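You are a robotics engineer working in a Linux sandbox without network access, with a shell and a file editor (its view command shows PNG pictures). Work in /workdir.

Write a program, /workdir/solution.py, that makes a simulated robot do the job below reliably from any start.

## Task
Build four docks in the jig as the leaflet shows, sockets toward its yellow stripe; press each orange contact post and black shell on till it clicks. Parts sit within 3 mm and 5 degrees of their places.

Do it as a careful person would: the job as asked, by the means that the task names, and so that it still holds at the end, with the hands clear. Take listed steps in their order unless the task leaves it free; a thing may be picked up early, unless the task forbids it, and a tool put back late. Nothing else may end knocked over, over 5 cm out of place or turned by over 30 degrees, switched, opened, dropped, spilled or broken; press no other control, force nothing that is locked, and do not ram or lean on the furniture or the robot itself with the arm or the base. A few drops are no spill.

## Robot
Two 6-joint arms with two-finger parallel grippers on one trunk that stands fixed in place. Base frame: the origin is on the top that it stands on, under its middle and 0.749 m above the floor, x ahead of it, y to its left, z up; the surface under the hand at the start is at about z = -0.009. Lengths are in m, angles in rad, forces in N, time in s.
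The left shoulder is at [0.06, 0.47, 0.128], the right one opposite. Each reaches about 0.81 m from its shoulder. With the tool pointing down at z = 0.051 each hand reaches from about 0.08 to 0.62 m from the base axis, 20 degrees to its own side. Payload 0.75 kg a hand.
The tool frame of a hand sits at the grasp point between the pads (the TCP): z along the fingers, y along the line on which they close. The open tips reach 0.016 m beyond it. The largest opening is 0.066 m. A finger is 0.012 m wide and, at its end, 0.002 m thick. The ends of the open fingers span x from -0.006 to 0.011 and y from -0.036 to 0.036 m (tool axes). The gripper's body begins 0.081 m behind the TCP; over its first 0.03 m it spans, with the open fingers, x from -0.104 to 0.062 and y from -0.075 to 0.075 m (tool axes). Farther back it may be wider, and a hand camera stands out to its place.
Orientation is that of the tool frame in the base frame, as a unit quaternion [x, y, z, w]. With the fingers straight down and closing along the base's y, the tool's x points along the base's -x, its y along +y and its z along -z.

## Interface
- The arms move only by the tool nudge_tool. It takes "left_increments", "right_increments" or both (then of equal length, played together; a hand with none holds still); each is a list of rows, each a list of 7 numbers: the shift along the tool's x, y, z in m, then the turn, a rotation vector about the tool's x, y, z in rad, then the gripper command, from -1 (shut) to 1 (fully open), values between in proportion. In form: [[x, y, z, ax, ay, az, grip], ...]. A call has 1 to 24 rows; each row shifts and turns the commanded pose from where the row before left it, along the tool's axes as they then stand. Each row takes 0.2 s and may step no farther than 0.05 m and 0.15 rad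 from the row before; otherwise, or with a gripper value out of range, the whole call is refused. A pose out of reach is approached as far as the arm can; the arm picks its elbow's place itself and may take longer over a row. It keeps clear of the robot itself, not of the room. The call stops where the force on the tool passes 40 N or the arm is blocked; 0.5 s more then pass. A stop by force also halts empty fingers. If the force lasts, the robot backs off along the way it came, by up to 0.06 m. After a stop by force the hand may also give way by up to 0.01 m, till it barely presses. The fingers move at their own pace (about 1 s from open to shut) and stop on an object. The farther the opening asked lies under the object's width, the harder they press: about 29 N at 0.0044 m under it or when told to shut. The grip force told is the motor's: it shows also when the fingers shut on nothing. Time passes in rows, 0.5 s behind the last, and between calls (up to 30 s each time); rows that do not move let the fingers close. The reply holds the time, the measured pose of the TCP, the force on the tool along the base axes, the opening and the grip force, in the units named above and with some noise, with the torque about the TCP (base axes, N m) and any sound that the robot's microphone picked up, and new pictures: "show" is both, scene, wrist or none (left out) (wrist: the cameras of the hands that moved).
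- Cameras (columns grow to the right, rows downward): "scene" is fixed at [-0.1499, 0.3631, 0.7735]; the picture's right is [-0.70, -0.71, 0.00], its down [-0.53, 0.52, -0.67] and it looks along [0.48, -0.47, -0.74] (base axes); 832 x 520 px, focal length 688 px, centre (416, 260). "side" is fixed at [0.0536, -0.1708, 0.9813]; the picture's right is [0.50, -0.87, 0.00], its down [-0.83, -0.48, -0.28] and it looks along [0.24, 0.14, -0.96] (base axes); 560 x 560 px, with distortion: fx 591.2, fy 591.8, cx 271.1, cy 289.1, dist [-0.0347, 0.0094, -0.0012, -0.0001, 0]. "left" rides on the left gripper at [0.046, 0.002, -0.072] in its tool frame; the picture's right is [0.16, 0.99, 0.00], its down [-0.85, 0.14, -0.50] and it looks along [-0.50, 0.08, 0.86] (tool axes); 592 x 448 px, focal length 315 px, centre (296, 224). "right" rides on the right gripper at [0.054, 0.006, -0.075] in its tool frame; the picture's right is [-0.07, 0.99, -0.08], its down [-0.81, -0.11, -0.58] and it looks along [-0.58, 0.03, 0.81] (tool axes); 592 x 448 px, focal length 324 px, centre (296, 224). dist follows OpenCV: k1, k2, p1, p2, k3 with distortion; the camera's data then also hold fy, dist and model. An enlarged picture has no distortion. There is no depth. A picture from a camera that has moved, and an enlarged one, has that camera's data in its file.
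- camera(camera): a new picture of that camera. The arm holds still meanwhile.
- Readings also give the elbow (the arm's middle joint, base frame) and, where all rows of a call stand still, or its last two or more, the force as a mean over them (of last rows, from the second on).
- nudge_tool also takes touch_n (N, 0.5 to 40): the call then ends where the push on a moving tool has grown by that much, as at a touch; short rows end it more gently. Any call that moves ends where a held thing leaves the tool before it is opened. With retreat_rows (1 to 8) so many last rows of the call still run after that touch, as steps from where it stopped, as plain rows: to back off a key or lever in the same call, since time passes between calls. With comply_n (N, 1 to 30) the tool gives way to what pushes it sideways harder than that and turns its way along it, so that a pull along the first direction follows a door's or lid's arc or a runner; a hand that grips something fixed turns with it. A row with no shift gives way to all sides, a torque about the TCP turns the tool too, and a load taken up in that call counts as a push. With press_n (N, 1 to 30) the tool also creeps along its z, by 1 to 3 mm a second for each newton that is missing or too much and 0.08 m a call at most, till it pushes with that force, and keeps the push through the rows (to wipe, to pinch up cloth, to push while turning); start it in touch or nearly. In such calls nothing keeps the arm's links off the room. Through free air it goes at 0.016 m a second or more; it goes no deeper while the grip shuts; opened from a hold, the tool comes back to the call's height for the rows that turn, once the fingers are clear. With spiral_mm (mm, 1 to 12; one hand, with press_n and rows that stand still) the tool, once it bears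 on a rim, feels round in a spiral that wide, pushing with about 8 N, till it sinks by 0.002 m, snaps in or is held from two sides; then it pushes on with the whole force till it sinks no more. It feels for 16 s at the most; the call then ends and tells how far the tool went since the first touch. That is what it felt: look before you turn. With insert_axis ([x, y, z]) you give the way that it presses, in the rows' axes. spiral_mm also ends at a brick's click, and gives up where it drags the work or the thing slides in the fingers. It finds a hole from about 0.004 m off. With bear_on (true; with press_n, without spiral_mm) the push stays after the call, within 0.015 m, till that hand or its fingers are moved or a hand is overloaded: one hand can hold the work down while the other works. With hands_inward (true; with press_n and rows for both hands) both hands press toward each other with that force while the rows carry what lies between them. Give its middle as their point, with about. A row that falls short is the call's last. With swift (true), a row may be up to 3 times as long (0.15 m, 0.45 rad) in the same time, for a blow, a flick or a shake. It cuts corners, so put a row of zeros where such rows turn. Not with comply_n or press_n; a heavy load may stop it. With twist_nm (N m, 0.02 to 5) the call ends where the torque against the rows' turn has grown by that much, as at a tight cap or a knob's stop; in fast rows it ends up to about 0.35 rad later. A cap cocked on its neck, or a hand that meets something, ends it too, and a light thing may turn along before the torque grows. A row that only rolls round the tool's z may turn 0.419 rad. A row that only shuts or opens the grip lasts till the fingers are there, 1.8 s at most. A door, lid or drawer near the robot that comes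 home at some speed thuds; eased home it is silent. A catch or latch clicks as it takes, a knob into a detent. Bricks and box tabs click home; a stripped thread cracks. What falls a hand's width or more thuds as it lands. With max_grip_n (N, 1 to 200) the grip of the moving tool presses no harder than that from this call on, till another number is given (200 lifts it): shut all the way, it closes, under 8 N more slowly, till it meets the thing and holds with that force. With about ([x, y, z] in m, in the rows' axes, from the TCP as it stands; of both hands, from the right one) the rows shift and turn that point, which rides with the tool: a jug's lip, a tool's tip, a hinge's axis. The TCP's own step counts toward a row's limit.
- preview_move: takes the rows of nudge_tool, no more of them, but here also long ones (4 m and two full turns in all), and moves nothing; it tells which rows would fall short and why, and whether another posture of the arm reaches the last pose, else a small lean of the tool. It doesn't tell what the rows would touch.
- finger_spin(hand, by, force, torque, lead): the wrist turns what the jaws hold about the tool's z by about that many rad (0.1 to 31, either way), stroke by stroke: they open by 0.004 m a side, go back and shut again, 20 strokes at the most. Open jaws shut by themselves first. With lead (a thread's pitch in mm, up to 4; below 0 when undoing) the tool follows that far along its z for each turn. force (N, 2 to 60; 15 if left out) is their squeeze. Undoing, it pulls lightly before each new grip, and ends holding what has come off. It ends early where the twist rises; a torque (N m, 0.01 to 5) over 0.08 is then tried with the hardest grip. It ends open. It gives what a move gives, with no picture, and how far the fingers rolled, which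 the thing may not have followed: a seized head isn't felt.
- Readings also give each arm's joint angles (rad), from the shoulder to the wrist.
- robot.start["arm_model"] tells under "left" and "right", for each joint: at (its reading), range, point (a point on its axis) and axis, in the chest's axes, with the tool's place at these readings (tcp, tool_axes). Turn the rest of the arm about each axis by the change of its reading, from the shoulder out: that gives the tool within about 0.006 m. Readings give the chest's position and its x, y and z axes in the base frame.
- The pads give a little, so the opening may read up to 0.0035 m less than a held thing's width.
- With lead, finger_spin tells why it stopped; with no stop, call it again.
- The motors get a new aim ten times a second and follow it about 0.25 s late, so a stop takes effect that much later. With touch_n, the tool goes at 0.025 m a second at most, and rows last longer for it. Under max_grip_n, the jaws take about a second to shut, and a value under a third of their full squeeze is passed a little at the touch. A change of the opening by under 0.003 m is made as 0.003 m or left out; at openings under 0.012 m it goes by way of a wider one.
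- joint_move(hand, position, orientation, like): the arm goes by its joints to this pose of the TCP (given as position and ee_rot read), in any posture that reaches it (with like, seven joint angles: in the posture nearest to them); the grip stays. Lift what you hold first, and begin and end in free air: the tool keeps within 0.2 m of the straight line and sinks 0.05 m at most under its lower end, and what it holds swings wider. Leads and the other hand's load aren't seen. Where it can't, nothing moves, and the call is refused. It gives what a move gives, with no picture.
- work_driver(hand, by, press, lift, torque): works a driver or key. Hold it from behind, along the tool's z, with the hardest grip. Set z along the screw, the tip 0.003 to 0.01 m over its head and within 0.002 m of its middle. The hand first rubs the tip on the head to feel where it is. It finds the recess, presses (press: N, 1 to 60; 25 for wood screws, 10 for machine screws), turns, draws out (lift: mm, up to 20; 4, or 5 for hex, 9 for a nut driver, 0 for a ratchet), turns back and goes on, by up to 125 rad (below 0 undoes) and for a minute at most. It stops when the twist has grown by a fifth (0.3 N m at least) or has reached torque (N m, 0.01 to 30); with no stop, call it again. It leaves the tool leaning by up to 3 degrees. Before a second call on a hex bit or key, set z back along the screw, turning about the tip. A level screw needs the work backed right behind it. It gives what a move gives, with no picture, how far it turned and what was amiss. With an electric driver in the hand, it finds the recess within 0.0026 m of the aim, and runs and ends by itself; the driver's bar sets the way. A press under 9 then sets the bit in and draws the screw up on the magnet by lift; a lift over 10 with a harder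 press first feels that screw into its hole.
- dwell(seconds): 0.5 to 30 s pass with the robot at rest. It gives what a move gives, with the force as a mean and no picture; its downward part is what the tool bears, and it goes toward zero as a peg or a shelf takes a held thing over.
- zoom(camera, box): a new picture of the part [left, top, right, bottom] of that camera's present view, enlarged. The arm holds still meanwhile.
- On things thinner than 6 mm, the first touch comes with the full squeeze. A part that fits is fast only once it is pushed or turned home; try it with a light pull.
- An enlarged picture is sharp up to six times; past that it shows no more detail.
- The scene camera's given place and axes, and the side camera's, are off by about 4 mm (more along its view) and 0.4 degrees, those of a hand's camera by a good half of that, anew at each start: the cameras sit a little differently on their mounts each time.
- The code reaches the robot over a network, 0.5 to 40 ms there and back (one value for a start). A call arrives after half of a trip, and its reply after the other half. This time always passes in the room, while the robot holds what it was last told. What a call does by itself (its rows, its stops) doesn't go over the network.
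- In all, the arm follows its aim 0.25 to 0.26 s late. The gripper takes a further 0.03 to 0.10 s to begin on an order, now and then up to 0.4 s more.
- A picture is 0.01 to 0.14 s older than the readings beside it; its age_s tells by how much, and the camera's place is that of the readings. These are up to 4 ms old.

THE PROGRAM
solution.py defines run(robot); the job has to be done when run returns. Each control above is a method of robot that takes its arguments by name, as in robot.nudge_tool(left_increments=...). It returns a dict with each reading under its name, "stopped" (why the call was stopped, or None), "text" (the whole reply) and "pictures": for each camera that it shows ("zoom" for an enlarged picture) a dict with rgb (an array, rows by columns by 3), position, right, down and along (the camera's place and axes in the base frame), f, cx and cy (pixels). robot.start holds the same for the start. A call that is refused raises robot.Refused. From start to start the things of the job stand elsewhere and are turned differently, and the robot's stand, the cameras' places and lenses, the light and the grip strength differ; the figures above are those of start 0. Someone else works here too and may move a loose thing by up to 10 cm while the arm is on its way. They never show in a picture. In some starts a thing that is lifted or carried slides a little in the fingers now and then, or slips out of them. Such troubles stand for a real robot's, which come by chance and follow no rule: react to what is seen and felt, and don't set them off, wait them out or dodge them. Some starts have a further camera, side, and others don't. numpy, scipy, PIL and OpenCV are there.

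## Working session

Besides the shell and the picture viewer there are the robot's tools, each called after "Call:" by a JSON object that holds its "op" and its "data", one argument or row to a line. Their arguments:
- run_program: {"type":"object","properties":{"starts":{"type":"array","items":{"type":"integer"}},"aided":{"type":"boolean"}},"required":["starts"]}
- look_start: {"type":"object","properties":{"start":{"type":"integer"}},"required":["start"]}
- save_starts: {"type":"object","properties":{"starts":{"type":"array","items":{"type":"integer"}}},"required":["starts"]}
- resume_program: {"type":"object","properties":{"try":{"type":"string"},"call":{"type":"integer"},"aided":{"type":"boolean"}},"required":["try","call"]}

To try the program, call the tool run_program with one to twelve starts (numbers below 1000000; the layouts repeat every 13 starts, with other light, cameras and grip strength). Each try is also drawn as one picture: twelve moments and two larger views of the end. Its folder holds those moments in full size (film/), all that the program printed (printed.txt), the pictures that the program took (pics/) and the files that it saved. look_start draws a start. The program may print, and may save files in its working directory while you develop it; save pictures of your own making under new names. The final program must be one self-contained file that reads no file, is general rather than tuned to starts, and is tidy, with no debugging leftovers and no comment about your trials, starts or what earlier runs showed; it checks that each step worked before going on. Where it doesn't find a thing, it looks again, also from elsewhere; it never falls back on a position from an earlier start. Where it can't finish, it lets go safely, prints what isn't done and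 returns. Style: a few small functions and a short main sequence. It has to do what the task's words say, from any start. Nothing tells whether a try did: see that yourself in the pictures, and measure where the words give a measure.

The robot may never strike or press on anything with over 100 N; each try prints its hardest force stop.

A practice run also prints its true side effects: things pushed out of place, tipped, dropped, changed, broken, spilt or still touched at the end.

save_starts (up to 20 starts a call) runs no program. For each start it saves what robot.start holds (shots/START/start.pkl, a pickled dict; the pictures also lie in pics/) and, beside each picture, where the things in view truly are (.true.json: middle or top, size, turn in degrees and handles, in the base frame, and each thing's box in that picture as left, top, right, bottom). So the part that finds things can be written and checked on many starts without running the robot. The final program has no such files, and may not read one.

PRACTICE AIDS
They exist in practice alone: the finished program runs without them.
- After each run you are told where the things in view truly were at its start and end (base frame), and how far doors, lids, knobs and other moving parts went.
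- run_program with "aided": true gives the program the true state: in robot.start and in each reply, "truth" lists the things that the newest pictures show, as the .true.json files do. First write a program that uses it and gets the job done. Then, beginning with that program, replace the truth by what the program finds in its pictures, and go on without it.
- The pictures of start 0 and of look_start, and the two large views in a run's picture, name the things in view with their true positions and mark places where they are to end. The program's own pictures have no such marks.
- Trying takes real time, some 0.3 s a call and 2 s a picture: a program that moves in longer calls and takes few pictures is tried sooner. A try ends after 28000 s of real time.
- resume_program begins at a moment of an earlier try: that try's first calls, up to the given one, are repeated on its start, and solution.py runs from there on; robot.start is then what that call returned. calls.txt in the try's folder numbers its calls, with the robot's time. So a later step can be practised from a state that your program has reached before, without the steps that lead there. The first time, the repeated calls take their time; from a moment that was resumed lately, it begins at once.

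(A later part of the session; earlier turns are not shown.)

```bash
cd /workdir && cat src/f_bench.py src/g_plan.py
```

```text
# ---------------------------------------------------------------- the parts

@dataclass(eq=False)
class Grip:
    hand: np.ndarray   # in the part's frame
    width: float
    cost: float


@dataclass(eq=False)
class Kind:
    name: str
    shape: Shape
    colour: str     # it is spotted by a patch of this colour,
    patch: tuple    # which has this place on it
    breadth: int    # and about this breadth
    lies: list      # the ways in which it may lie
    grips: list     # the ways in which it may be held
    seats: list     # its poses in a nest, which are all as good
    lead: float     # how far above its seat it begins to engage
    aim: float      # how well it must be lined up by then
    on: int = 0     # the part of the dock that it goes on
    clicks: bool = False


@dataclass(eq=False)
class Part:
    kind: Kind
    pose: np.ndarray

    @property
    def middle(self):
        return apply(self.pose, self.kind.shape.middle)

    @property
    def corners(self):
        return apply(self.pose, self.kind.shape.corners)


def yawed(tilt, step, span=360):
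    return [turn(z=yaw * DEG) @ turn(*np.multiply(tilt, DEG)) for yaw in range(0, span, step)]


def kinds_of_parts(scale):
    """The five kinds of parts, in the leaflet's order."""
    def grips(width, y, z, lean, yaws=(90, 270), rolls=(0,), cost=0.0):
        return [Grip(shift(0, y * scale, z * scale + 4 * abs(np.sin(pitch))) @ turn(z=yaw * DEG) @ turn(x=roll * DEG) @ turn(y=pitch),
                     width * scale, cost + 0.4 * abs(roll))
                for yaw in yaws for roll in rolls for pitch in np.arange(-lean, lean + 1, 8) * DEG]

    def lying(width, z, spin, closing, depth, cost):
        return [Grip(shift(z=z * scale) @ turn(z=(spin + face) * DEG) @ turn(x=90 * DEG) @ turn(z=(closing + yaw) * DEG) @ shift(z=-depth)
                     @ turn(y=pitch * DEG), width * scale, cost) for face in (0, 180) for yaw in (0, 180) for pitch in (0, -16, 16)]

    def seats(y, z, step=360):
        return [shift(0, y * scale, z * scale) @ spun for spun in yawed((), step)]

    lying_post = lying(13.2, 16, 0, 90, 1, 0) + lying(8.5, 16, 90, 90, 1, 0) + lying(31, 16, 0, 0, 1, 2) + lying(31, 16, 90, 0, 1, 2)
    return [Kind("plate", plate_shape(scale), "yellow", (2.9, 25.7, 2.5), 5, lies=yawed((), 6),
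                 grips=grips(35.8, 0, 4, 24), seats=seats(0, 0), lead=2.4, aim=0.4),
            Kind("board", board_shape(scale), "green", (0, 4, 7), 25, lies=yawed((), 6),
                 grips=grips(15.1, -8.41, 4, 32), seats=seats(0, 5.3), lead=13.6, aim=0.7),
            Kind("ring", ring_shape(scale), "yellow", (0, 0, 5), 15, lies=[turn(), *yawed([90], 15, 180)],
                 grips=grips(18.1, 0, 3, 48, range(0, 360, 30)), seats=seats(10.55, 6.7, 30), lead=12.2, aim=0.6),
            Kind("post", post_shape(scale), "orange", (0, 0, 16), 9, lies=yawed((), 10, 180) + yawed([90], 10) + yawed([0, 90], 10),
                 grips=grips(13.2, 0, 14, 48) + grips(8.5, 0, 15, 48, (0, 180), cost=3) + lying_post,
                 seats=seats(-8.41, 7.9, 180), lead=7.2, aim=0.35, on=1, clicks=True),
            Kind("shell", shell_shape(scale), "black", (0, 0, 18), 45, lies=yawed((), 6),
                 grips=grips(39, 0, 15, 32, rolls=(0, -10, 10)), seats=seats(0, 2.5), lead=7.0, aim=0.4, clicks=True)]


class Bench:
    """What is known of the work place, in the jig's frame."""

    def __init__(self, robot):
        self.arms = [Arm(robot, "left"), Arm(robot, "right")]
        self.scale = calibrate(self.arms)
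        self.jig, self.kinds = jig_shape(self.scale), kinds_of_parts(self.scale)
        self.tray, self.leaflet, self.robot = tray_shape(self.scale), leaflet_shape(self.scale), robot_shape(self.arms)
        self.nests = [shift(x * self.scale) for x in NESTS]
        self.loose, self.docks = [], [[] for _ in NESTS]
        self.busy = None   # the arm that is out
        self.tried = []    # the arms and poses used since the last part went in

    @property
    def parts(self):
        return sum(self.docks, self.loose)

    @property
    def fixtures(self):
        return [(self.robot, self.arms[0].base), *((shape, np.eye(4)) for shape in (self.leaflet, self.tray, self.jig))]

    def forget(self, part):
        self.loose = [other for other in self.loose if other is not part]

    def from_pole(self, places):
        return places[..., :2] - self.arms[0].base[:2, 3]

    def floor(self, place):
        """The height of the jig, the tray or the table at a place."""
        x, y = np.divide(place[:2], self.scale)
        return self.scale * (0 if abs(x) < 145 and abs(y) < 49 else TRAY if abs(x) < 341 and -56 < y < 199 else TABLE)

    def around(self, place, reach, *but):
        return [(part.kind.shape, part.pose) for part in self.parts if part not in but and norm(part.middle - place) < reach]

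    def skyline(self, way, reach):
        """The height of what stands within reach of each place on a way."""
        tops = np.full(len(way), 3.0)
        for part in self.parts:
            near = norm(way - part.middle[:2], axis=1) < reach + norm((part.corners - part.middle)[:, :2], axis=1).max()
            tops[near] = np.maximum(tops[near], part.corners[:, 2].max())
        return tops

    def route(self, start, end, radius):
        """Places 5 mm apart on a short way that carries a thing of this radius past tall things rather than over them."""
        def burden(way):
            return (self.skyline(way, 0.6 * radius) + 8).sum() + 1e3 * (norm(self.from_pole(way), axis=1).min() < 160)
        detours = [bends for y in (-75, 75, 125) for bends in ([(end[0], y)], [(start[0], y), (end[0], y)])]
        ways = [np.array([start, *bends, end]) for bends in [[], *detours[:6 if radius else 0]]]
        return min((along(way, lengths(way), np.linspace(0, lengths(way)[-1], 2 + int(lengths(way)[-1] / 5))) for way in ways), key=burden)

    def travel(self, arm, goal, hanging=0.0, radius=0.0):
        """Brings a hand, and what hangs from it, to a pose; the other hand makes room, and turns are made away from the pole."""
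        if self.busy not in (None, arm):
            self.park()
        self.busy, arm.trim = arm, np.eye(4)
        for hand in (arm.hand, goal) * (norm(between(arm.hand, goal)[3:]) > 0.5).item():
            out = self.from_pole(hand[:3, 3])
            if norm(out) < 180:
                place = hand[:2, 3] + unit(out) * (205 - norm(out))
                self.hop(arm, arm.eased(shift(*place, 60 + hanging) @ turn(z=yaw_of(hand))), hanging, radius)
        self.hop(arm, goal, hanging, radius)

    def hop(self, arm, goal, hanging, radius):
        """Moves a hand to a pose, just high enough to clear what is in between."""
        start, end, lean = arm.hand[:3, 3], goal[:3, 3], max(tilt_of(arm.hand), tilt_of(goal))
        way = self.route(start[:2], end[:2], radius)
        clear = self.skyline(way, max(radius, 20 + max(arm.width, arm.opening) / 2) + 8 + 170 * lean ** 2) + hanging + 14
        heights = np.maximum((clear - 0.7 * abs(lengths(way)[:, None] - lengths(way))).max(1), np.linspace(start[2], end[2], len(way)))
        if heights[0] > start[2] + 3:
            arm.go(arm.eased(shift(z=heights[0] - start[2]) @ arm.hand), pace=12)
        above = arm.eased(shift(z=heights[-1] - end[2]) @ goal) if heights[-1] > end[2] + 3 else goal
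        arm.trace(np.c_[way, heights], above, pace=18)
        if above is not goal:
            arm.go(goal, pace=12)

    def attempt(self, step, *details):
        """Runs a step and tells whether it went well; if not, says why and frees the hand."""
        try:
            step(self, *details)
            return True
        except Trouble as trouble:
            print(f"Setback: {trouble}.")
        with contextlib.suppress(Trouble):
            if self.busy:
                self.busy.withdraw()
        return False

    def park(self):
        if self.busy:
            self.travel(self.busy, self.busy.base @ self.busy.rest())
            self.busy.jump(self.busy.rest())
            self.busy = None


# ---------------------------------------------------------------- finding the parts

def next_patch(bench, places, mask, eye, kind, tried):
    """The likeliest place in a mask of its colour for one more part of this kind, or None."""
    low, mask = places[0, 0], np.uint8(mask)
    feet = [np.minimum(apply(bench.arms[0].base, piece.reshape(-1, 3)), (1e3, 1e3, 0.6 * eye[2])) for piece in bench.robot.pieces]
    known = [part.corners for part in bench.parts if part.kind.colour == kind.colour and part.kind.breadth >= kind.breadth]
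    for corners in (outline(145, 6, 0, y=44.6) * bench.scale, *feet, *known):
        blot(mask, (eye + (corners - eye) * (low[2] - eye[2]) / (corners[:, 2:] - eye[2]) - low)[:, :2], 2)
    _, labels, stats, _ = cv2.connectedComponentsWithStats(mask)
    mask[stats[labels, cv2.CC_STAT_AREA] > 1200 + 8 * kind.breadth ** 2] = 0
    share = cv2.GaussianBlur(cv2.blur(np.float32(mask), (kind.breadth,) * 2), (0, 0), kind.breadth / 5)
    share = np.pad(share[40:-40, 40:-40], 40) * (places[..., 1] < 215 * bench.scale)
    for place in tried:
        cv2.circle(share, np.int32(place - low)[:2].tolist(), max(12, kind.breadth // 2), 0, -1)
    return places[np.unravel_index(share.argmax(), share.shape)] if share.max() > 0.45 else None


def grounded(bench, shape, frame, eye):
    """A pose seen from the eye, laid flat if it nearly is, and brought nearer if it lies under the floor."""
    middle = apply(frame, shape.middle)
    if norm(between(frame, flattened(frame))) * shape.radius < 2:
        frame = pose(flattened(frame)[:3, :3], middle) @ shift(*-shape.middle)
    corners = apply(frame, shape.corners)
    sunk = np.clip(min(map(bench.floor, corners)) - corners[:, 2].min(), 0, 12)
    return shift(*(eye - middle) * sunk / (eye - middle)[2]) @ frame


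def identify(bench, arm, kind, place):
    """The part of this kind whose coloured patch shows at a place, or None."""
    shape, view = kind.shape, arm.look([place], kind.shape.radius + norm(kind.patch - kind.shape.middle) + 10)
    guesses = []
    for lie in kind.lies:
        patch = apply(lie, kind.patch)
        height = bench.floor(place) + patch[2] - apply(lie, shape.corners)[:, 2].min()
        guesses.append(shift(*view.on_level(view.pixels(place), height) - patch) @ lie)
    cover = bench.around(place, 90)
    fits = [view.find(shape, guesses, 0.4 * shape.radius, (10, 10, 6, 0.01, 0.01, 0.2), cover, 6)]
    if 0.35 < fits[0][1] < 0.94:
        starts = [moved(fits[0][0] @ shift(*kind.patch), np.r_[0, 0, 0, 0, 0, yaw * DEG]) for yaw in (0, -8, 8, 180)]
        tilts = [np.r_[0, 0, 0, lean * DEG * spun[:3, 0]] for spun in yawed((), 45) for lean in (12, 25, 40)]
        guesses = [moved(start, tilt) @ inv(shift(*kind.patch))
                   for start in [*starts, guesses[0] @ shift(*kind.patch)] for tilt in [np.zeros(6), *tilts]]
        fits.append(view.find(shape, guesses, 0.4 * shape.radius, (10, 10, 6, 0.2, 0.2, 0.2), cover, 12))
    evidence = [(score - 0.5) * view.edges(shape, found, ())[3].sum() for found, score in fits]
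    found, score = fits[int(evidence[-1] > 1.12 * abs(evidence[0]))]
    sure = score > 0.86 - 0.14 * view.shows(apply(found, shape.corners)).mean()
    return Part(kind, grounded(bench, shape, found, view.camera[:3, 3])) if sure else None


def scan(bench, arm, target, distance, reach, yaw=0.0):
    """Looks anew at the loose parts within reach of a place."""
    target, arm.opening = np.r_[target[:2], TRAY], 66
    bench.travel(arm, arm.facing(target, distance, yaw))
    view, tray = arm.look(), level_grid((-320, 60), (320, 180), TRAY)
    if view.shows(tray).mean() > 0.1:
        arm.grey = np.median(view.colours(tray)[view.shows(tray)], 0)
    bench.loose = [part for part in bench.loose
                   if abs(part.middle - target)[:2].max() > reach - part.kind.shape.radius or not view.shows(part.corners).all()]
    for kind in bench.kinds[::-1]:
        places, tried = level_grid(target - reach - 40, target + reach + 40, TRAY + kind.patch[2]), []
        mask = coloured(view.colours(places) / arm.grey, kind.colour) & view.shows(places)
        while len(tried) < 8 and (place := next_patch(bench, places, mask, view.camera[:3, 3], kind, tried)) is not None:
            tried.append(place)
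            part = identify(bench, arm, kind, place)
            if part:
                same = [other for other in bench.parts if other.kind is kind and norm(other.middle - part.middle) < 0.5 * kind.shape.radius + 2]
                bench.loose += [] if same else [part]


def survey(bench, kinds, yaws=(0, 50, -50)):
    """Looks over the bench, if need be from several sides, till all parts of these kinds are known."""
    likely, rest = [(80, 110), (255, 115), (255, 10)], [(200, -90), (70, -90), (75, 10), (390, 20), (380, 130), (170, 170), (0, 170)]
    for yaw, places, arm in itertools.product(yaws, (likely, rest), bench.arms):
        for x, y in places:
            if all(sum(part.kind is kind for part in bench.parts) >= len(NESTS) for kind in kinds):
                return
            bench.attempt(scan, arm, np.array([-arm.side * x, y]) * bench.scale, 290, 135, arm.side * yaw * DEG)


# ---------------------------------------------------------------- planning

@dataclass(eq=False)
class Move:
    cost: float
    arm: Arm
    part: Part
    grip: Grip
    goal: np.ndarray
    opening: float   # of the fingers as they come to take it


@functools.cache
def hand_shapes(opening):
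    return finger_shape(opening), body_shape(opening)


def gap(one, one_at, other, other_at):
    """About how far apart two shapes are; 30 stands for any more."""
    gaps = [30.0]
    for solid, wires, relative in ((one, other, inv(one_at) @ other_at), (other, one, inv(other_at) @ one_at)):
        points = apply(relative, wires.points)
        near = ((points > solid.corners.min(0) - 20) & (points < solid.corners.max(0) + 20)).all(1)
        if near.any():
            gaps.append(solid.distance(points[near]).min())
    return min(gaps)


def crowding(bench, part, opening, hand):
    """How near the hand comes to anything but the part, as a cost that is 10 when it touches; a blocked view costs too."""
    fingers, body = hand_shapes(round(opening))
    things = bench.fixtures + bench.around(hand[:3, 3], 90 + 200 * tilt_of(hand), part)
    lowest = min(apply(hand, body.corners), key=lambda corner: corner[2])
    gaps = [gap(fingers, hand, *thing) for thing in things] + [gap(body, hand, *thing) / 3 for thing in things]
    sight = apply(hand, np.r_[[(-49, 0, 88)], circle(8, 0)])
    hidden = sum(shape.hides(apply(inv(at), sight[0]), apply(inv(at), sight[1:]), 0).mean() for shape, at in things)
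    return 10 * np.exp(-np.r_[gaps, (lowest[2] - bench.floor(lowest)) / 3] / 1.2).sum() + 30 * hidden ** 2


def roomiest(bench, part, width, hand):
    """The cost of the best opening around this width at a pose of the hand, and that opening."""
    best, shut = (np.inf, width), crowding(bench, part, width + 1, hand)
    for spare, cost in ((14, 0), (9, 0.4), (5, 1.8)):
        if cost + shut < best[0]:
            best = min(best, (cost + max(shut, crowding(bench, part, width + spare, hand)), width + spare))
    return best


def strain(bench, arm, hand):
    """How awkward a pose is for an arm, as a cost, which grows each time that it has been used in vain."""
    if not arm.reaches(hand, shift(z=32) @ hand, hand @ shift(z=22)):
        return np.inf
    angles = arm.angles_for(hand)
    used = sum(other is arm and norm(between(earlier, hand) / np.repeat((25, 0.4), 3)) < 1 for other, earlier in bench.tried)
    return 3 * tilt_of(hand) + 0.3 * (1 - hand[1, 0]) + 5 * np.exp((0.27 - angles[2]) / 0.4) + 0.5 * abs(angles[3]) + used ** 2 / 2


class Planner:
    """Finds how a part can be brought to a nest, if need be by setting it down on the way."""

    def __init__(self, bench, part, nest):
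        self.bench, self.part, self.nest, self.known = bench, part, nest, {}
        self.set_goals([(bench.nests[nest] @ seat, 0.0) for seat in part.kind.seats], 25 * DEG)

    def recall(self, function, *details):
        """The function's value, worked out once for each pose, which is the last of its details."""
        key = (function, *details[:-1], (details[-1].round(2) + 0.0).tobytes())
            self.known[key] = function(*details)

    def holds(self, at, lean):
        """The ways to hold the part at a pose, with a first part of their cost."""
        ground = apply(at, self.part.kind.shape.corners)[:, 2].min()
        for grip in self.part.kind.grips:
            hand = at @ grip.hand
            if hand[2, 2] > np.cos(lean):
                scrape = ground - apply(hand, outline(5, grip.width / 2 + 6, 0))[:, 2].min()
                for arm in self.bench.arms:
                    cost = grip.cost + np.exp(min(scrape / 0.6, 9)) + self.recall(strain, self.bench, arm, hand)
                    if cost < 30:
                        yield cost, arm, grip

    def set_goals(self, goals, lean):
        """Takes the poses to aim for, each with the cost that is still to come from there."""
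        self.ends = {}
        for goal, onward in goals:
            for cost, arm, grip in self.holds(goal, lean):
                self.ends.setdefault((arm, grip), []).append((onward + cost, goal))

    def move_from(self, start, limit):
        """The cheapest move from a pose to any of the goals, or None."""
        options = [(first + second + norm((goal - start)[:2, 3]) / 300, arm, grip, goal)
                   for first, arm, grip in self.holds(start, 52 * DEG) for second, goal in self.ends.get((arm, grip), ())]
        best = None
        for cost, arm, grip, goal in sorted(options, key=lambda option: option[0]):
            if cost > limit:
                break
            taking, opening = self.recall(roomiest, self.bench, self.part, grip.width, start @ grip.hand)
            if cost + taking < limit:
                cost += taking + self.recall(crowding, self.bench, self.part, grip.width + RELEASE, goal @ grip.hand)
                if cost < limit:
                    limit, best = cost, Move(cost, arm, self.part, grip, goal, opening)
        return best

    def free_spots(self):
        """Level places with room for the part, the most central first."""
        bench, shape = self.bench, self.part.kind.shape
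        room = Shape([[circle(shape.radius - 2, z) for z in (3, 40)]], step=3)
        places = [(x, 0) for nest, x in enumerate(NESTS) if nest != self.nest]
        places += [(side * x, y) for side in (1, -1) for x, y in ((190, 0), (255, 20), (205, 110), (60, -100), (150, -100), (65, 113))]
        spots = [shift(*place, bench.floor(place)) for place in np.multiply(places, bench.scale)]
        return sorted((spot for spot in spots if all(gap(room, spot, *thing) > 0.5 for thing in bench.fixtures)
                       and all(gap(room, spot, *thing) > 8 for thing in bench.around(spot[:3, 3], 100, self.part))
                       and norm(bench.from_pole(spot[:3, 3])) > 165),
                      key=lambda spot: abs((inv(bench.arms[0].base) @ spot)[1, 3]))

    def stops(self, lie):
        """Poses on free spots in which the part lies so."""
        shape = self.part.kind.shape
        lie = shift(*-np.r_[apply(lie, shape.middle)[:2], apply(lie, shape.corners)[:, 2].min()]) @ lie
        return [spot @ spun @ lie for spot in self.free_spots()[:6] for spun in yawed((), 45 if tilt_of(self.part.pose) > 0.7 else 180)]

    def add_stop(self, lie):
        """Makes the goals those stops from which the present goals can be reached."""
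        self.set_goals([(stop, move.cost + 3) for stop in self.stops(lie) if (move := self.move_from(stop, 25))], 52 * DEG)


def plan_aside(bench, part, nest):
    """A move that takes a part out of a nest."""
    planner = Planner(bench, part, nest)
    planner.set_goals([(stop, 4 * tilt_of(lie)) for lie in (np.eye(4), flattened(part.pose)) for stop in planner.stops(lie)], 52 * DEG)
    if move := planner.move_from(part.pose, 50):
        return move
    raise Trouble(f"a {part.kind.name} can't be taken out of nest {nest + 1}")


def plan(bench, parts, nest):
    """The next move that brings one of these parts toward a nest."""
    planners, best = [Planner(bench, part, nest) for part in parts], None
    for stops in range(3):
        for planner in planners:
            if stops:
                planner.add_stop(np.eye(4) if stops == 1 else flattened(planner.part.pose))
            best = planner.move_from(planner.part.pose, best.cost if best else 35 + 8 * stops) or best
        if best and best.cost < 10 + 7 * stops:
            break
    if not best:
        raise Trouble(f"no {parts[0].kind.name} can be brought to nest {nest + 1}")
    return best
```

```bash
cd /workdir && cat src/h_hand.py; cat dev/rec.py dev/mr.py dev/ed.py dev/n.sh
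```

```text
# ---------------------------------------------------------------- handling

def track(bench, view, part, reach, tilt, yaws=(0,)):
    """Finds a part near where it is thought to lie, and tilted about so much from that; tells whether it is there."""
    guesses = [moved(part.pose, np.r_[0, 0, z, 0, 0, yaw * DEG]) for yaw in yaws for z in (0, -3.5, 3.5)]
    found, score = view.find(part.kind.shape, guesses, reach, (5, 5, 5, tilt, tilt, 0.15), bench.around(part.middle, 130, part), 2)
    if score > 0.68:
        part.pose = found
    return score > 0.68


def track_held(bench, view, part, hand):
    """Finds a part in the fingers, where it mostly stays put, or else slides along them or swings; tells whether it is there."""
    shape, cover = part.kind.shape, bench.around(part.middle, 130, part)

    def fitted(slide, swing):
        guess = hand @ turn(y=swing * DEG) @ shift(z=slide) @ inv(hand) @ part.pose
        found, score = view.fit(shape, guess, 1.2, (0.04, 0.5, 2, 0.005, 0.02, 0.02), cover, hand)
        return found, score - 0.03 * bool(slide) - 0.05 * bool(swing)
    best = fitted(0, 0)
    if best[1] < 0.9:
        best = best_of(itertools.starmap(fitted, itertools.product((0, -3, -6, 3), (0, -10, 10, -20, 20))))
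    if best[1] < 0.72:
        found, score = view.find(shape, [part.pose, best[0]], 6, (3, 3, 3, 0.1, 0.1, 0.1), cover, 2)
        best = best_of([best, (found, score - 0.07)])
    part.pose = best[0]
    return best[1] > 0.6


def sight_nest(bench, arm, view, nest, cover=()):
    """Corrects the arm, and a picture that it took of a nest, by where the jig shows in it."""
    cover = [*cover, *bench.around(bench.nests[nest][:3, 3], 120)]
    site, score = view.find(bench.jig, [shift(z=z) for z in (0, -3, 3)], 6, (5, 5, 5, 0.004, 0.004, 0.02), cover, 2)
    if score < 0.52:
        raise Trouble("the jig is not where it was")
    arm.trim, view.camera = inv(site) @ arm.trim, inv(site) @ view.camera
    view.cover = [(shape, inv(site) @ place) for shape, place in view.cover]


def refit(bench, view, part, cover=()):
    """Brings the pose of a dock's part up to date, as far as a picture shows it; False if it shows that the part is gone."""
    cover = [*cover, *bench.around(part.middle, 110, part)]
    found, score = view.fit(part.kind.shape, part.pose, 1.5, (1, 1, 0.1, 0.002, 0.002, 0.02), cover)
    if score > 0.6:
        part.pose = moved(part.pose, between(part.pose, found) * (1, 1, 0, 0, 0, 1))
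    return score > 0.44


def bedded(frame, kind):
    """A part's pose, made level and set at the height of its seat."""
    return shift(*frame[:2, 3], kind.seats[0][2, 3]) @ turn(z=yaw_of(frame))


def in_seat(bench, part, nest):
    """Whether a part lies flat in its place in a nest."""
    offs = min((part.corners - apply(bench.nests[nest] @ seat, part.kind.shape.corners) for seat in part.kind.seats), key=norm)
    return (norm(offs.mean(0)[:2]) < 2.6 and norm(offs[:, :2], axis=1).max() < 4.5
            and -4 < offs[:, 2].max() < min(2.8, 0.6 * part.kind.lead))


class Hold:
    """A part on its way in a hand."""

    def __init__(self, bench, move):
        self.bench, self.move, self.arm, self.part = bench, move, move.arm, move.part
        self.origin, self.goal, self.held = move.part.pose, move.goal, inv(move.grip.hand)
        self.drift = np.zeros(2)   # how the part strayed when it was last lowered

    def pick(self):
        """Takes the part, steering by the camera."""
        bench, arm, part, grip = self.bench, self.arm, self.part, self.move.grip
        clear = max(4, apply(self.held, part.kind.shape.corners)[:, 2].max())
        bench.travel(arm, arm.eased(part.pose @ grip.hand @ shift(z=clear + 22)))
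        arm.grip(self.move.opening)
        for above, slack in ((clear + 4, (0.9, 0.9, 2)), (0, (0.9, 0.9, 0.9))):
            if not track(bench, arm.look(part.corners, 12), part, 8, 0.004 + 0.3 * norm(between(part.pose, flattened(part.pose)))):
                raise Trouble(f"a {part.kind.name} is not where it was")
            arm.go(part.pose @ grip.hand @ shift(z=above + 0.7), pace=4)
            if (inv(part.pose @ grip.hand) @ arm.hand)[2, 3] < above + 6:
                arm.settle(part.pose @ grip.hand @ shift(z=above), (*slack, 0.025, 0.025, 0.025))
        if norm((arm.hand - part.pose @ grip.hand)[:3, 3]) > 3:
            raise Trouble(f"the fingers did not get round a {part.kind.name}")
        for force in (7, 200):
            arm.grip(0, force)
            if abs(arm.width - grip.width) > 2 + 0.15 * grip.width:
                arm.grip(self.move.opening)
                raise Trouble(f"a {part.kind.name} was not gripped")
        self.origin, self.held = part.pose, inv(arm.hand) @ part.pose
        self.held = shift(y=-apply(self.held, grip.hand[:3, 3])[1]) @ self.held
        bench.forget(part)
        arm.lift(arm.hand[2, 3] + 12)
        self.see()

    def see(self):
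        """Measures how the part sits in the fingers; gives the picture, which shows the goal too if that is near."""
        arm, part = self.arm, self.part
        part.pose = arm.hand @ self.held
        goal = self.goal if norm((self.goal - part.pose)[:2, 3]) < 60 else part.pose
        view = arm.look(np.r_[part.corners, apply(goal, part.kind.shape.corners)], 25)
        if not (arm.holding and track_held(self.bench, view, part, arm.hand)):
            raise Trouble(f"a {part.kind.name} has slipped")
        self.held = inv(arm.hand) @ part.pose
        return view

    def over(self, height):
        """The hand's pose with the part so far above its goal."""
        return shift(z=height) @ self.goal @ inv(self.held)

    def carry(self, height, aside=0.0):
        shape, goal = self.part.kind.shape, shift(x=aside) @ self.over(height)
        hanging = max(hand[2, 3] - apply(hand @ self.held, shape.corners)[:, 2].min() for hand in (self.arm.hand, goal))
        self.bench.travel(self.arm, self.arm.eased(goal), hanging, shape.radius)

    def let_go(self):
        arm = self.arm
        arm.push(0)
        self.part.pose = arm.hand @ self.held
        arm.grip(self.move.grip.width + RELEASE)
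        self.bench.loose.append(self.part)
        arm.lift(self.part.corners[:, 2].max() + 18)

    def set_down(self):
        """Lowers the part at its goal till it bears on something, and lets it go."""
        arm = self.arm
        self.carry(12)
        with contextlib.suppress(Trouble):
            self.see()
        arm.settle(self.over(8), (2, 2, 2, 0.015, 0.015, 0.04), self.held)
        for depth in (3, 6, 9):
            arm.go(self.over(-depth), pace=2, learn=False)
            if (arm.hand - self.over(-depth))[2, 3] > 2.5:
                break
        self.let_go()

    def miss(self, nest):
        """Looks at the part and at the dock that it goes on; gives how far it is from its seat."""
        bench, kind, dock = self.bench, self.part.kind, self.bench.docks[nest]
        view = self.see()
        sight_nest(bench, self.arm, view, nest, [(kind.shape, self.part.pose)])
        self.part.pose = self.arm.hand @ self.held
        for other in dock:
            if not refit(bench, view, other, [(kind.shape, self.part.pose)]):
                raise Trouble(f"the {other.kind.name} in nest {nest + 1} has moved")
        play = dock[kind.on].pose @ inv(bench.nests[nest] @ dock[kind.on].kind.seats[0]) if dock else np.eye(4)
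        self.goal = shift(*-self.drift) @ play @ self.move.goal
        return between(self.goal, self.part.pose)

    def line_up(self, nest, height, aim):
        slack = np.array([aim, aim, 1.2, 0.02, 0.02, 0.012])
        self.arm.go(self.over(height), pace=4)
        for _ in range(6):
            if (abs(self.miss(nest) - (0, 0, height, 0, 0, 0)) < slack * (1, 1, 1.5, 1.5, 1.5, 1.5)).all():
                break
            self.arm.settle(self.over(height), slack, self.held)

    def press(self, hardest):
        """Bears down harder and harder till the part clicks or the fingers slide."""
        arm, height = self.arm, self.arm.hand[2, 3]
        for force in range(6, hardest + 1, 3):
            if not arm.clicked and arm.hand[2, 3] > height - 4:
                arm.push(force)

    def press_on_top(self):
        """Presses a part that stands in its seat home with the shut fingers."""
        arm, shape = self.arm, self.part.kind.shape
        top = pose(self.over(0)[:3, :3], apply(self.goal, shape.pieces[0][-1].mean(0)))
        arm.grip(0)
        arm.go(shift(z=9) @ top, pace=4)
        arm.settle(shift(z=9) @ top, (0.5, 0.5, 2, 0.03, 0.03, 0.03))
        arm.go(shift(z=-3) @ top, pace=2, learn=False)
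        self.press(30)
        arm.push(0)
        arm.lift(top[2, 3] + 20)
        if not arm.clicked:
            raise Trouble(f"a {self.part.kind.name} did not click")

    def seat(self, nest):
        """Brings the part into its seat, presses it home if it is one that clicks, and lets it go."""
        arm, kind = self.arm, self.part.kind
        top = max([kind.lead, *(part.corners[:, 2].max() - self.goal[2, 3] for part in self.bench.docks[nest])])
        covers = kind is self.bench.kinds[-1]
        if covers:   # a last look at what it will hide
            self.carry(top + 20, np.copysign(48, (self.origin - self.goal)[0, 3]))
            self.miss(nest)
        self.carry(top + 10)
        self.miss(nest)
        if covers:
            self.line_up(nest, top - 10, 1.0)
        for _ in range(7):
            self.line_up(nest, kind.lead + 2.2, kind.aim)
            arm.go(self.over(-2), pace=2, learn=False)
            miss = self.miss(nest)
            if miss[2] < min(0.7 * kind.lead - 0.8, 3.2) or arm.clicked:
                break
            self.drift = np.clip(0.5 * miss[:2], -0.6, 0.6)
        else:
            raise Trouble(f"a {kind.name} does not go into its seat")
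        if kind.clicks:
            self.press(21)
        self.let_go()
        if kind.clicks and not arm.clicked:
            self.press_on_top()
        self.part.pose = self.goal

    def carry_out(self, nest):
        """Makes the move. If that fails, what is still held is put back, unless it has clicked home."""
        arm = self.arm
        arm.clicked = False
        try:
            self.pick()
            if in_seat(self.bench, Part(self.part.kind, self.goal), nest):
                self.seat(nest)
            else:
                self.set_down()
        except Trouble:
            if arm.clicked:
                self.part.pose = self.goal
                return arm.withdraw()
            if arm.holding:
                self.goal = self.origin
                with contextlib.suppress(Trouble):
                    self.set_down()
            self.bench.forget(self.part)
            raise


# ---------------------------------------------------------------- the job

def inspect(bench, arm, part, nest):
    """Checks by the camera that a part that was let go is in its seat."""
    view = arm.look(part.corners, 60 - part.kind.shape.radius)
    sight_nest(bench, arm, view, nest)
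    if not (track(bench, view, part, 3, 0.03) and in_seat(bench, part, nest)):
        bench.forget(part)
        raise Trouble(f"a {part.kind.name} is not in its seat")


def choose(bench, kind, nest):
    """Plans the next move, after a close look at the part that it takes and at what lies beside that."""
    for look_closely in (True, False):
        if not any(part.kind is kind for part in bench.loose):
            survey(bench, [kind])
        parts = [part for part in bench.loose if part.kind is kind]
        if not parts:
            raise Trouble(f"no {kind.name} was found")
        move = plan(bench, [part for part in parts if bench.floor(part.middle) == 0] or parts, nest)
        if look_closely:
            scan(bench, move.arm, move.part.middle, 200, 35 + kind.shape.radius, (0, 0, 0.6, -0.6)[len(bench.tried) // 2 % 4])
    return move


def add_part(bench, kind, nest):
    """One move toward having a part of this kind in a nest."""
    move = choose(bench, kind, nest)
    arm, part = move.arm, move.part
    bench.tried += [(arm, place @ move.grip.hand) for place in (part.pose, move.goal)]
    if in_seat(bench, part, nest) and not kind.clicks:
        bench.travel(arm, arm.facing(part.middle, 160))
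    else:
        Hold(bench, move).carry_out(nest)
        if not in_seat(bench, Part(kind, move.goal), nest):
            return
    if not kind.clicks:
        inspect(bench, arm, part, nest)
    bench.forget(part)
    bench.docks[nest].append(Part(kind, bedded(part.pose, kind)))
    bench.tried = []


def plainest(dock):
    """The part of a dock that shows best from above."""
    return max(dock, key=lambda part: part.kind.breadth)


def review(bench, nest):
    """Looks anew at where a dock is, at which parts it still has and at what lies near it."""
    arm, dock, middle = bench.busy or bench.arms[nest // 2], bench.docks[nest], bench.nests[nest][:3, 3]
    if dock:
        arm.opening = 66
        bench.travel(arm, arm.facing(middle, 200))
        view, top = arm.look([middle], 60), plainest(dock)
        sight_nest(bench, arm, view, nest)
        places = [inv(top.pose) @ part.pose for part in dock]
        there = track(bench, view, top, 25, 0.03, sorted(range(-40, 41, 5), key=abs))
        base = bedded(top.pose, top.kind) if in_seat(bench, top, nest) else top.pose
        for part, place in zip(dock, places):
            part.pose = base @ place
        kept = [part for part in dock if part.kind.clicks or refit(bench, view, part)]
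        dock[:] = kept if there and kept[:2] == dock[:2] else []
    scan(bench, arm, middle, 215, 90)


def straighten(bench, nest):
    """Puts a dock that has come out of its nest back into it, as one piece."""
    dock, top = bench.docks[nest], plainest(bench.docks[nest])
    places = {part: inv(dock[0].pose) @ part.pose for part in dock}
    outer = top if top.kind.clicks else dock[0]
    whole = Part(replace(dock[0].kind, name="dock", grips=[replace(grip, hand=places[outer] @ grip.hand) for grip in outer.kind.grips],
                         shape=Shape([apply(places[part], piece) for part in dock for piece in part.kind.shape.pieces])), dock[0].pose)
    bench.docks[nest] = []
    bench.loose.append(whole)
    try:
        Hold(bench, plan(bench, [whole], nest)).carry_out(nest)
    finally:
        bench.forget(whole)
        bench.docks[nest] = [Part(part.kind, whole.pose @ place) for part, place in places.items()]


def askew(bench, nest):
    return bool(bench.docks[nest]) and not in_seat(bench, plainest(bench.docks[nest]), nest)


def lacking(bench, nest):
    return [kind for kind in bench.kinds if all(part.kind is not kind for part in bench.docks[nest])]


def advance(bench, nest):
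    """The next move for a nest: clears it of a stray part, straightens its dock, or adds to that."""
    wanted = None if askew(bench, nest) else lacking(bench, nest)[0]
    strays = [part for part in bench.loose if part.kind is not wanted
              and (abs(part.corners - bench.nests[nest][:3, 3])[:, :2] < (23, 33)).all(1).any()]
    if strays:
        Hold(bench, plan_aside(bench, max(strays, key=lambda part: part.middle[2]), nest)).carry_out(nest)
    elif wanted:
        add_part(bench, wanted, nest)
    else:
        straighten(bench, nest)


def look_again(bench, nest):
    """After a setback, looks at the dock, at where the hand was, and for the part that it was after."""
    arm = bench.busy or bench.arms[0]
    place = arm.hand[:3, 3]
    review(bench, nest)
    scan(bench, arm, place, 250, 120)
    survey(bench, lacking(bench, nest)[:1], (0,))


def build_dock(bench, nest):
    setbacks = 0
    for _ in range(30):
        if setbacks < 10 and (lacking(bench, nest) or askew(bench, nest)) and not bench.attempt(advance, nest):
            setbacks += 1
            bench.attempt(look_again, nest)


def report(bench):
    for nest in range(len(NESTS)):
        faults = [f"lacks its {kind.name}" for kind in lacking(bench, nest)] + ["is out of place"] * askew(bench, nest)
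        print(f"Dock {nest + 1} {', '.join(faults) or 'is done'}.")


def run(robot):
    try:
        bench = Bench(robot)
    except Trouble as trouble:
        print(f"No dock is built: {trouble}.")
        return
    survey(bench, bench.kinds, (0,))
    work(bench)


def work(bench):
    for nest in [0, *sorted((1, 2, 3), key=lambda nest: -abs((inv(bench.arms[0].base) @ bench.nests[nest])[1, 3]))]:
        build_dock(bench, nest)
    for nest in range(len(NESTS)):
        bench.attempt(review, nest)
        build_dock(bench, nest)
    bench.attempt(Bench.park)
    report(bench)


# ================================================================ DEV
import pickle, time, traceback
np.set_printoptions(precision=2, suppress=True, linewidth=220)
class Recorder:
    def __init__(s, robot):
        s.robot = robot; s.start = robot.start; s.Refused = robot.Refused; s.log = []; s.real = 0
    def __getattr__(s, name):
        def call(**kw):
            t = time.time()
            try: r = getattr(s.robot, name)(**kw)
            except s.Refused as e:
                note('REFUSED', name, e); s.log.append((name, kw, dict(refused=str(e)))); raise
            s.real += time.time() - t
            k = dict(r); k['pictures'] = {c: {a: b for a, b in p.items() if a != 'rgb'} for c, p in r.get('pictures', {}).items()}
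            s.log.append((name, kw, k)); return r
        return call
REC = None; NOTES = None; DATA = []
def note(*a):
    print('[%d]' % len(REC.log), *[('%.2f' % x) if isinstance(x, (float, np.floating)) else x for x in a], file=NOTES, flush=True)
def pp(T):
    return '(%.1f %.1f %.1f | %.1f %.1f %.1f)' % (*T[:3, 3], *Rotation.from_matrix(T[:3, :3]).as_euler('xyz', degrees=True))
def dd(d): return np.r_[d[:3], d[3:] / DEG]
_follow = Arm.follow
def follow(s, path, *a, **k):
    q0, lag, fr = s.angles, s.lag.copy(), s.friction.copy()
    _follow(s, path, *a, **k)
    DATA.append(dict(k='follow', n=len(REC.log), h=s.name, q0=q0, goal=path[-1], prev=([q0] + list(path))[-2], q=s.angles, aim=s.aim, lag=lag, fr=fr, rows=len(path), lev=s.chain.levers(s.angles)))
Arm.follow = follow
_main = globals().get('run')
def run(robot):
    global REC, NOTES
    REC = Recorder(robot); NOTES = NOTES or open('notes.txt', 'w'); t = time.time()
    try: (globals().get('main') or _main)(REC)
    except Exception: print(traceback.format_exc()[-1500:])
    finally:
        if type(robot).__name__ != 'Replay': pickle.dump(dict(start=robot.start, log=REC.log, data=DATA), open('rec.pkl', 'wb'))
_view_of = Arm.view_of
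def view_of(s, p):
    v = _view_of(s, p); v.n = len(REC.log); v.arm = s.name; v.width = s.width
    if p is not s.lens: DATA.append(dict(k='view', n=v.n, h=s.name, cam=v.camera, hand=s.hand, w=s.width, grey=s.grey))
    return v
Arm.view_of = view_of
_identify = identify
def identify(bench, arm, kind, place):
    FINDS.clear(); r = _identify(bench, arm, kind, place)
    if r: LAST[0] = min(FINDS, key=lambda f: norm(between(f[0], r.pose)[3:]) + (norm(f[0][:2, 3] - r.pose[:2, 3]) > 12))
    DATA.append(dict(k='identify', n=len(REC.log), kind=kind.name, place=place, scale=bench.scale, grey=arm.grey, res=LAST[0], ok=r is not None, parts=[(p.kind.name, p.pose) for p in bench.parts]))
    note('  identify', kind.name, pp(LAST[0][0]), LAST[0][1], 'ok' if r else 'NO'); return r
LAST = [None]; _find = View.find
def find(s, *a, **k):
    LAST[0] = _find(s, *a, **k); FINDS[:] = FINDS[-1:] + LAST; return LAST[0]
FINDS = []
View.find = find
import os, resource
class _P(pickle.Pickler):
    def persistent_id(s, o):
        if o is REC: return 'robot'
        if isinstance(o, Kind): return 'kind ' + o.name
        if isinstance(o, type) and o.__name__ in ('Arm', 'Chain', 'Part', 'Shape', 'Bench'): return o.__name__
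def checkpoint(bench, tag='', **extra):
    with open('state_%d.pkl' % len(REC.log), 'wb') as f:
        pickle.dump(bench.scale, f); _P(f).dump((dict(arms=bench.arms, loose=bench.loose, docks=bench.docks, busy=bench.busy, tried=bench.tried), extra))
    note('CHECKPOINT', tag)
def restore(path=None):
    f = open(path or open('/workdir/dev/resume.txt').read().strip(), 'rb'); scale = pickle.load(f)
    g = globals(); keep = g['Arm'], g['calibrate']; g['Arm'] = lambda *a: None; g['calibrate'] = lambda a: scale
    kinds = kinds_of_parts(scale)
    class U(pickle.Unpickler):
        def persistent_load(s, k):
            return REC if k == 'robot' else keep[0] if k == 'Arm' else [x for x in kinds if x.name == k[5:]][0] if k.startswith('kind ') else g[k]
    d, extra = U(f).load(); arms = list(d['arms']); g['Arm'] = lambda *a: arms.pop(0)
    b = Bench(REC); g['Arm'], g['calibrate'] = keep; b.__dict__.update(d); b.kinds = kinds
    for a in b.arms:
        if a.name + '_width' in REC.start:
            old = a.hand; a.read(REC.start); note('restored', a.name, dd(between(old, a.hand)))
    return b, extra
def tracker(fn, held):
    def call(bench, view, part, *a):
        guess = part.pose; FITS.clear(); r = fn(bench, view, part, *a)
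        if held: LAST[0] = [x for x in FITS if x[0] is part.pose][0]
        DATA.append(dict(k='track', n=view.n, kind=part.kind.name, guess=guess, scale=bench.scale, res=LAST[0], cam=view.camera, args=(a[:2], held), parts=[(p.kind.name, p.pose) for p in bench.parts if p is not part and norm(p.middle - part.middle) < 130]))
        if not QUIET or not r: note('  held' if held else '  track', part.kind.name, pp(LAST[0][0]), LAST[0][1], 'moved', ds(between(guess, LAST[0][0])))
        SC.append(LAST[0][1]); return r
    return call
track, track_held = tracker(track, None), tracker(track_held, True)
import collections
FITS = collections.deque(maxlen=200); _fit = View.fit
def fit(s, *a, **k):
    FITS.append(_fit(s, *a, **k)); return FITS[-1]
View.fit = fit
QUIET = False; SC = []
def ds(d): return '[%.2f %.2f %.2f|%.1f %.1f %.1f]' % tuple(dd(d))
def fz(arm): return 'F(%.0f %.0f %.0f)' % tuple(arm.reply[arm.name + '_wrist_force'])
_sight_nest = sight_nest
def sight_nest(bench, arm, view, nest, cover=()):
    cam = view.camera
    try: _sight_nest(bench, arm, view, nest, cover)
    finally:
        SC.append(LAST[0][1]); DATA.append(dict(k='track', n=view.n, kind='jig', res=LAST[0], cam=cam))
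        if not QUIET: note('  jig', pp(LAST[0][0]), LAST[0][1])
_miss = Hold.miss
def miss(s, nest):
    global QUIET
    QUIET = True; SC.clear(); h = s.held
    try: r = _miss(s, nest)
    finally: QUIET = False
    N = s.bench.nests[nest]
    note('  miss', ds(r), 'sc', *SC, 'goal', ds(between(s.move.goal, s.goal)), 'trim', ds(between(N, s.arm.trim @ N)), 'slid %.1f' % norm((h - s.held)[:3, 3]), fz(s.arm))
    DATA.append(dict(k='miss', n=len(REC.log), kind=s.part.kind.name, miss=r, h=s.arm.name, hand=s.arm.hand, q=s.arm.angles)); return r
Hold.miss = miss
_push = Arm.push
def push(s, force):
    H = s.hand; _push(s, force); note('  push', force, fz(s), ds(between(H, s.hand)), s.reply.get('heard') or '')
Arm.push = push
_plan = plan
def plan(bench, parts, nest):
    t = time.process_time(); m = _plan(bench, parts, nest)
    note('PLAN', m.part.kind.name, nest, m.cost, m.arm.name, pp(m.part.pose), 'grip', pp(m.grip.hand), 'to', pp(m.goal), 'spare %.0f' % (m.opening - m.grip.width), 'cpu %.1f' % (time.process_time() - t), 'lag', (m.arm.lag * 1e3).round()); return m
_advance = advance
def advance(bench, nest):
    name = (lacking(bench, nest) or bench.kinds)[0].name
    checkpoint(bench, '%s nest %d %s' % (name, nest, [sum(p.kind is k for p in bench.parts) for k in bench.kinds]))
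    if os.path.exists('/workdir/dev/STOP'): raise RuntimeError('stop file')
    TRIES.append((name, nest))
    if TRIES.count(TRIES[-1]) > 9: raise RuntimeError('too many tries')
    return _advance(bench, nest)
_refit = refit
def refit(bench, view, part, cover=()):
    ok = _refit(bench, view, part, cover); r = FITS[-1]; SC.append(r[1])
    DATA.append(dict(k='refit', n=view.n, kind=part.kind.name, res=r, cam=view.camera, guess=part.pose))
    if not ok or (not QUIET and r[1] != 0.5): note('  refit', part.kind.name, pp(r[0]), r[1])
    return ok
_plan_aside = plan_aside
def plan_aside(bench, part, nest):
    m = _plan_aside(bench, part, nest); note('ASIDE', m.part.kind.name, m.cost, m.arm.name, pp(m.part.pose), 'to', pp(m.goal)); return m
import warnings; warnings.filterwarnings('ignore', 'Gimbal')
TRIES = []
_inspect = inspect
def inspect(bench, arm, part, nest):
    try: _inspect(bench, arm, part, nest)
    finally:
        d = min((between(bench.nests[nest] @ s, LAST[0][0]) for s in part.kind.seats), key=lambda d: norm(d[3:]))
        DATA.append(dict(k='inspect', n=len(REC.log), kind=part.kind.name, off=d, score=LAST[0][1])); note('  inspect', ds(d))
_settle = Arm.settle
def settle(s, goal, slack, point=np.eye(4)):
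    n = len(REC.log); _settle(s, goal, slack, point)
    DATA.append(dict(k='settle', n=len(REC.log), steps=len(REC.log) - n, slack=slack, miss=between(s.hand @ point, goal @ point), q=s.angles))
Arm.settle = settle
_grip = Arm.grip
def grip(s, opening, force=200):
    _grip(s, opening, force); note('  grip %.1f got %.1f' % (opening, s.width), pp(s.hand))
Arm.grip = grip
_print = print
def print(*a, **k):
    if 'file' not in k and NOTES: _print('[%d] PRINT' % len(REC.log), *a, file=NOTES, flush=True)
    _print(*a, **k)
def main(robot):
    work(restore()[0])
def _p(f): return '/workdir/'+(f if '/' in f else 'src/'+f+'.py')
def sub(f,a,b):
    f=_p(f);s=open(f).read();assert a in s,a;open(f,'w').write(s.replace(a,b))
def cut(f,a,b,new):
    f=_p(f);s=open(f).read();i=s.index(a);j=s.index(b,i+1) if b else len(s);open(f,'w').write(s[:i]+new+s[j:])
#!/bin/bash
# n.sh RUN from to
awk -F'[][]' -v a=$2 -v b=$3 '$2>=a && $2<=b' /workdir/runs/$1/notes.txt | grep -v -E "${4:-identify}" | sed -e 's/ trim \[[^]]*\]//' -e 's/cpu.*//' -e 's/ goal \[[^]]*\]//' -e 's/moved.*//' -e 's/  */ /g' | cut -c1-175
```

```bash
cd /workdir/dev && echo 27; ./n.sh 025_start27 425 455; echo; ./n.sh 025_start27 1095 1129; echo 35; ./n.sh 025_start35 660 685; echo 36; ./n.sh 025_start36 1195 1210; echo 38; ./n.sh 025_start38 1030 1050
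```

```text
27
[425] track board (101.4 152.8 -7.4 | -0.2 0.0 -0.0) 0.93 
[427] track board (101.3 152.6 -7.0 | -0.3 0.1 -0.0) 0.90 
[430] grip 0.0 got 15.0 (101.7 143.7 -1.8 | 0.3 -7.5 89.7)
[431] grip 0.0 got 14.7 (101.7 143.7 -1.8 | 0.3 -7.5 89.7)
[433] held board (102.3 152.6 4.3 | -0.5 -0.1 -0.2) 0.87 
[438] miss [-1.22 -0.65 22.11|-0.0 -0.3 0.7] sc 0.92 0.78 0.72 slid 0.1 F(-1 -1 3)
[440] miss [0.24 -0.82 14.34|-0.0 -0.4 -0.1] sc 0.91 0.75 0.69 slid 0.2 F(0 0 3)
[446] miss [-0.16 -0.03 15.28|-0.1 -0.2 -0.4] sc 0.90 0.76 0.69 slid 0.1 F(-0 1 0)
[448] miss [0.18 0.78 -0.90|0.0 0.0 -0.3] sc 0.87 0.82 0.68 slid 0.1 F(-0 1 5)
[449] push 0 F(-1 1 2) [-0.02 0.06 -0.06|-0.2 0.1 -0.1] 
[450] PRINT Setback: the right arm stopped: stopped in row 1 (right hand): the force on the tool passed its limit at 40 N (the readings are from after the stop); the commanded
[451] grip 21.1 got 21.6 (105.2 -8.2 9.7 | 0.5 -7.7 88.9)
[455] jig (-0.2 0.9 -0.7 | 0.2 -0.3 -0.0) 0.96
[455] track plate (105.0 0.4 -0.7 | 0.3 0.1 0.3) 0.77 
[455] refit plate (105.1 0.4 -0.1 | 0.0 -0.0 0.3) 0.75

[1096] miss [0.05 -0.09 9.46|-0.2 -0.0 0.0] sc 0.91 0.82 0.53 0.50 0.50 0.50 slid 0.1 F(-1 -5 -2)
[1098] miss [-0.74 -0.02 1.32|-0.1 0.3 -0.0] sc 0.89 0.82 0.50 0.50 0.50 0.57 slid 0.1 F(1 2 4)
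[1099] push 6 F(-0 -2 10) [0.59 -0.33 -0.53|-0.1 -0.1 0.0] 
[1100] push 9 F(-0 -1 10) [0.51 -0.28 0.02|-0.1 0.1 -0.1] 
[1101] push 12 F(2 4 17) [0.15 -0.22 -0.28|0.0 0.1 0.0] 
[1102] push 15 F(2 3 19) [-0.01 -0.10 -0.08|-0.1 0.1 -0.1] 
[1103] push 18 F(3 12 23) [-0.07 0.20 -0.74|0.0 0.2 0.1] snap
[1104] push 0 F(1 -1 3) [-0.13 0.07 0.24|-0.1 0.1 -0.1] 
[1105] grip 45.1 got 44.7 (-33.5 -1.5 18.8 | -0.8 0.0 -90.1)
[1110] jig (0.9 -1.9 -0.8 | 0.5 0.1 -0.1) 0.80
[1110] track shell (-105.0 -0.5 2.6 | -0.6 0.2 -1.0) 0.93 
[1110] PRINT Setback: a pose is out of the right arm's reach.
[1111] grip 66.0 got 65.7 (-78.5 2.1 114.4 | 8.0 -2.7 89.7)
[1115] jig (0.8 -1.0 -0.4 | 0.3 0.2 0.2) 0.83
[1115] track shell (-34.6 -0.5 2.1 | -0.4 -0.1 -0.2) 0.96 
[1119] jig (0.3 -0.3 -0.0 | 0.3 0.2 0.2) 0.83
[1119] track shell (35.5 0.2 2.2 | -0.5 -0.0 -0.2) 0.96 
[1123] jig (0.2 0.3 -0.5 | 0.7 -0.1 0.1) 0.85
[1123] track shell (105.2 -0.4 2.4 | -0.7 0.2 -0.1) 0.95 
[1129] PRINT Dock 1 is done.
[1129] PRINT Dock 2 is done.
[1129] PRINT Dock 3 is done.
[1129] PRINT Dock 4 is done.
[1129] PRINT calls 1129 real 2175 in robot 1899 
35
[664] miss [1.01 -0.28 24.05|0.1 -0.5 -0.1] sc 0.82 0.83 0.75 0.90 slid 0.0 F(0 -2 1)
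[666] miss [-0.65 0.37 13.35|-0.4 0.0 0.1] sc 0.83 0.87 0.79 0.89 slid 0.1 F(1 2 1)
[671] miss [-0.32 0.57 15.34|-0.4 0.2 0.0] sc 0.80 0.85 0.78 0.89 slid 0.0 F(-0 3 1)
[673] miss [0.41 -0.87 -0.11|-0.5 -0.1 -0.0] sc 0.75 0.80 0.78 0.92 slid 0.1 F(2 -4 8)
[674] push 0 F(-2 6 -2) [-0.79 -0.08 0.80|0.0 0.3 -0.0] 
[675] grip 24.2 got 23.8 (34.3 10.1 9.7 | 0.1 -0.2 90.0)
[677] jig (0.2 -0.1 0.2 | -0.0 0.0 -0.0) 0.90
[677] track ring (34.2 10.5 6.5 | 0.2 -0.0 61.0) 0.92 
[677] inspect [-1.01 -0.16 -0.24|0.2 0.2 1.0]
[677] CHECKPOINT post nest 2 [4, 4, 4, 4, 4]
[677] PLAN post 2 13.23 left (71.6 96.4 -9.5 | 90.0 0.0 -111.2) grip (0.0 0.0 17.1 | 0.0 48.0 90.0) to (-35.2 0.0 0.0 | 0.0 0.0 0.0) spare 14 
[678] PRINT Setback: a pose is out of the left arm's reach.
[679] grip 66.0 got 65.9 (32.5 9.3 57.6 | 0.5 -0.5 90.1)
[683] jig (0.1 0.2 -0.5 | -0.4 0.1 0.0) 0.94
[683] track board (34.3 0.5 5.2 | 0.4 -0.0 0.3) 0.96 
[683] refit plate (34.8 0.1 -0.1 | -0.0 -0.1 0.0) 0.79
[683] refit board (34.3 0.4 5.3 | 0.1 -0.0 0.4) 0.96
[683] refit ring (34.2 10.1 6.7 | 0.0 -0.0 61.3) 0.91
36
[1195] push 6 F(3 4 13) [0.14 -0.86 -0.43|-0.7 0.3 -0.4] 
[1196] push 9 F(4 4 15) [0.81 -0.79 0.09|-1.1 0.4 -0.7] 
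[1197] push 12 F(6 5 18) [0.51 -0.36 -0.55|-1.3 0.7 -0.5] 
[1198] push 15 F(10 9 19) [0.32 -0.14 -0.33|-1.3 0.7 -0.3] snap
[1199] push 0 F(1 2 3) [0.47 0.62 0.12|-0.0 -0.1 0.0] 
[1200] grip 44.6 got 44.2 (-33.3 -0.4 19.0 | -2.3 11.0 -92.2)
[1206] jig (1.4 -0.6 -0.7 | 0.7 0.2 0.1) 0.81
[1206] track shell (-103.4 -0.4 2.6 | -1.4 -0.2 -0.4) 0.93 
[1206] PRINT Setback: a pose is out of the right arm's reach.
[1207] grip 66.0 got 66.0 (-81.6 -3.5 110.6 | 4.0 -1.8 90.0)
38
[1030] miss [-1.41 0.91 1.08|0.4 0.1 0.2] sc 0.92 0.81 0.50 0.50 0.50 0.54 slid 0.1 F(-0 2 12)
[1031] push 6 F(2 6 14) [0.13 -0.24 -0.19|-0.0 0.1 -0.0] 
[1032] push 9 F(1 0 14) [0.52 -0.67 -0.12|-0.3 0.1 -0.1] 
[1033] push 12 F(2 3 17) [0.20 -0.35 -0.16|-0.0 0.0 -0.0] 
[1034] push 15 F(2 2 17) [0.76 -0.26 -0.42|0.1 0.1 -0.0] snap
[1035] push 0 F(-1 -3 1) [-0.01 0.00 0.40|-0.0 -0.0 0.0] 
[1036] grip 46.9 got 46.5 (-36.3 -1.4 19.2 | -0.3 -0.1 -90.1)
[1042] jig (0.7 -1.4 -1.1 | -0.2 0.3 0.2) 0.84
[1042] track shell (-109.6 -0.4 3.0 | -0.2 -0.4 -0.5) 0.95 
[1043] PRINT Setback: the right arm stopped: out of reach.
[1044] grip 66.0 got 65.5 (-99.1 5.1 111.9 | 3.8 -1.8 90.0)
[1048] jig (0.5 -1.0 0.5 | 0.7 -0.2 -0.1) 0.83
[1048] track shell (-36.2 -0.5 2.2 | -1.0 0.3 -0.1) 0.96 
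```

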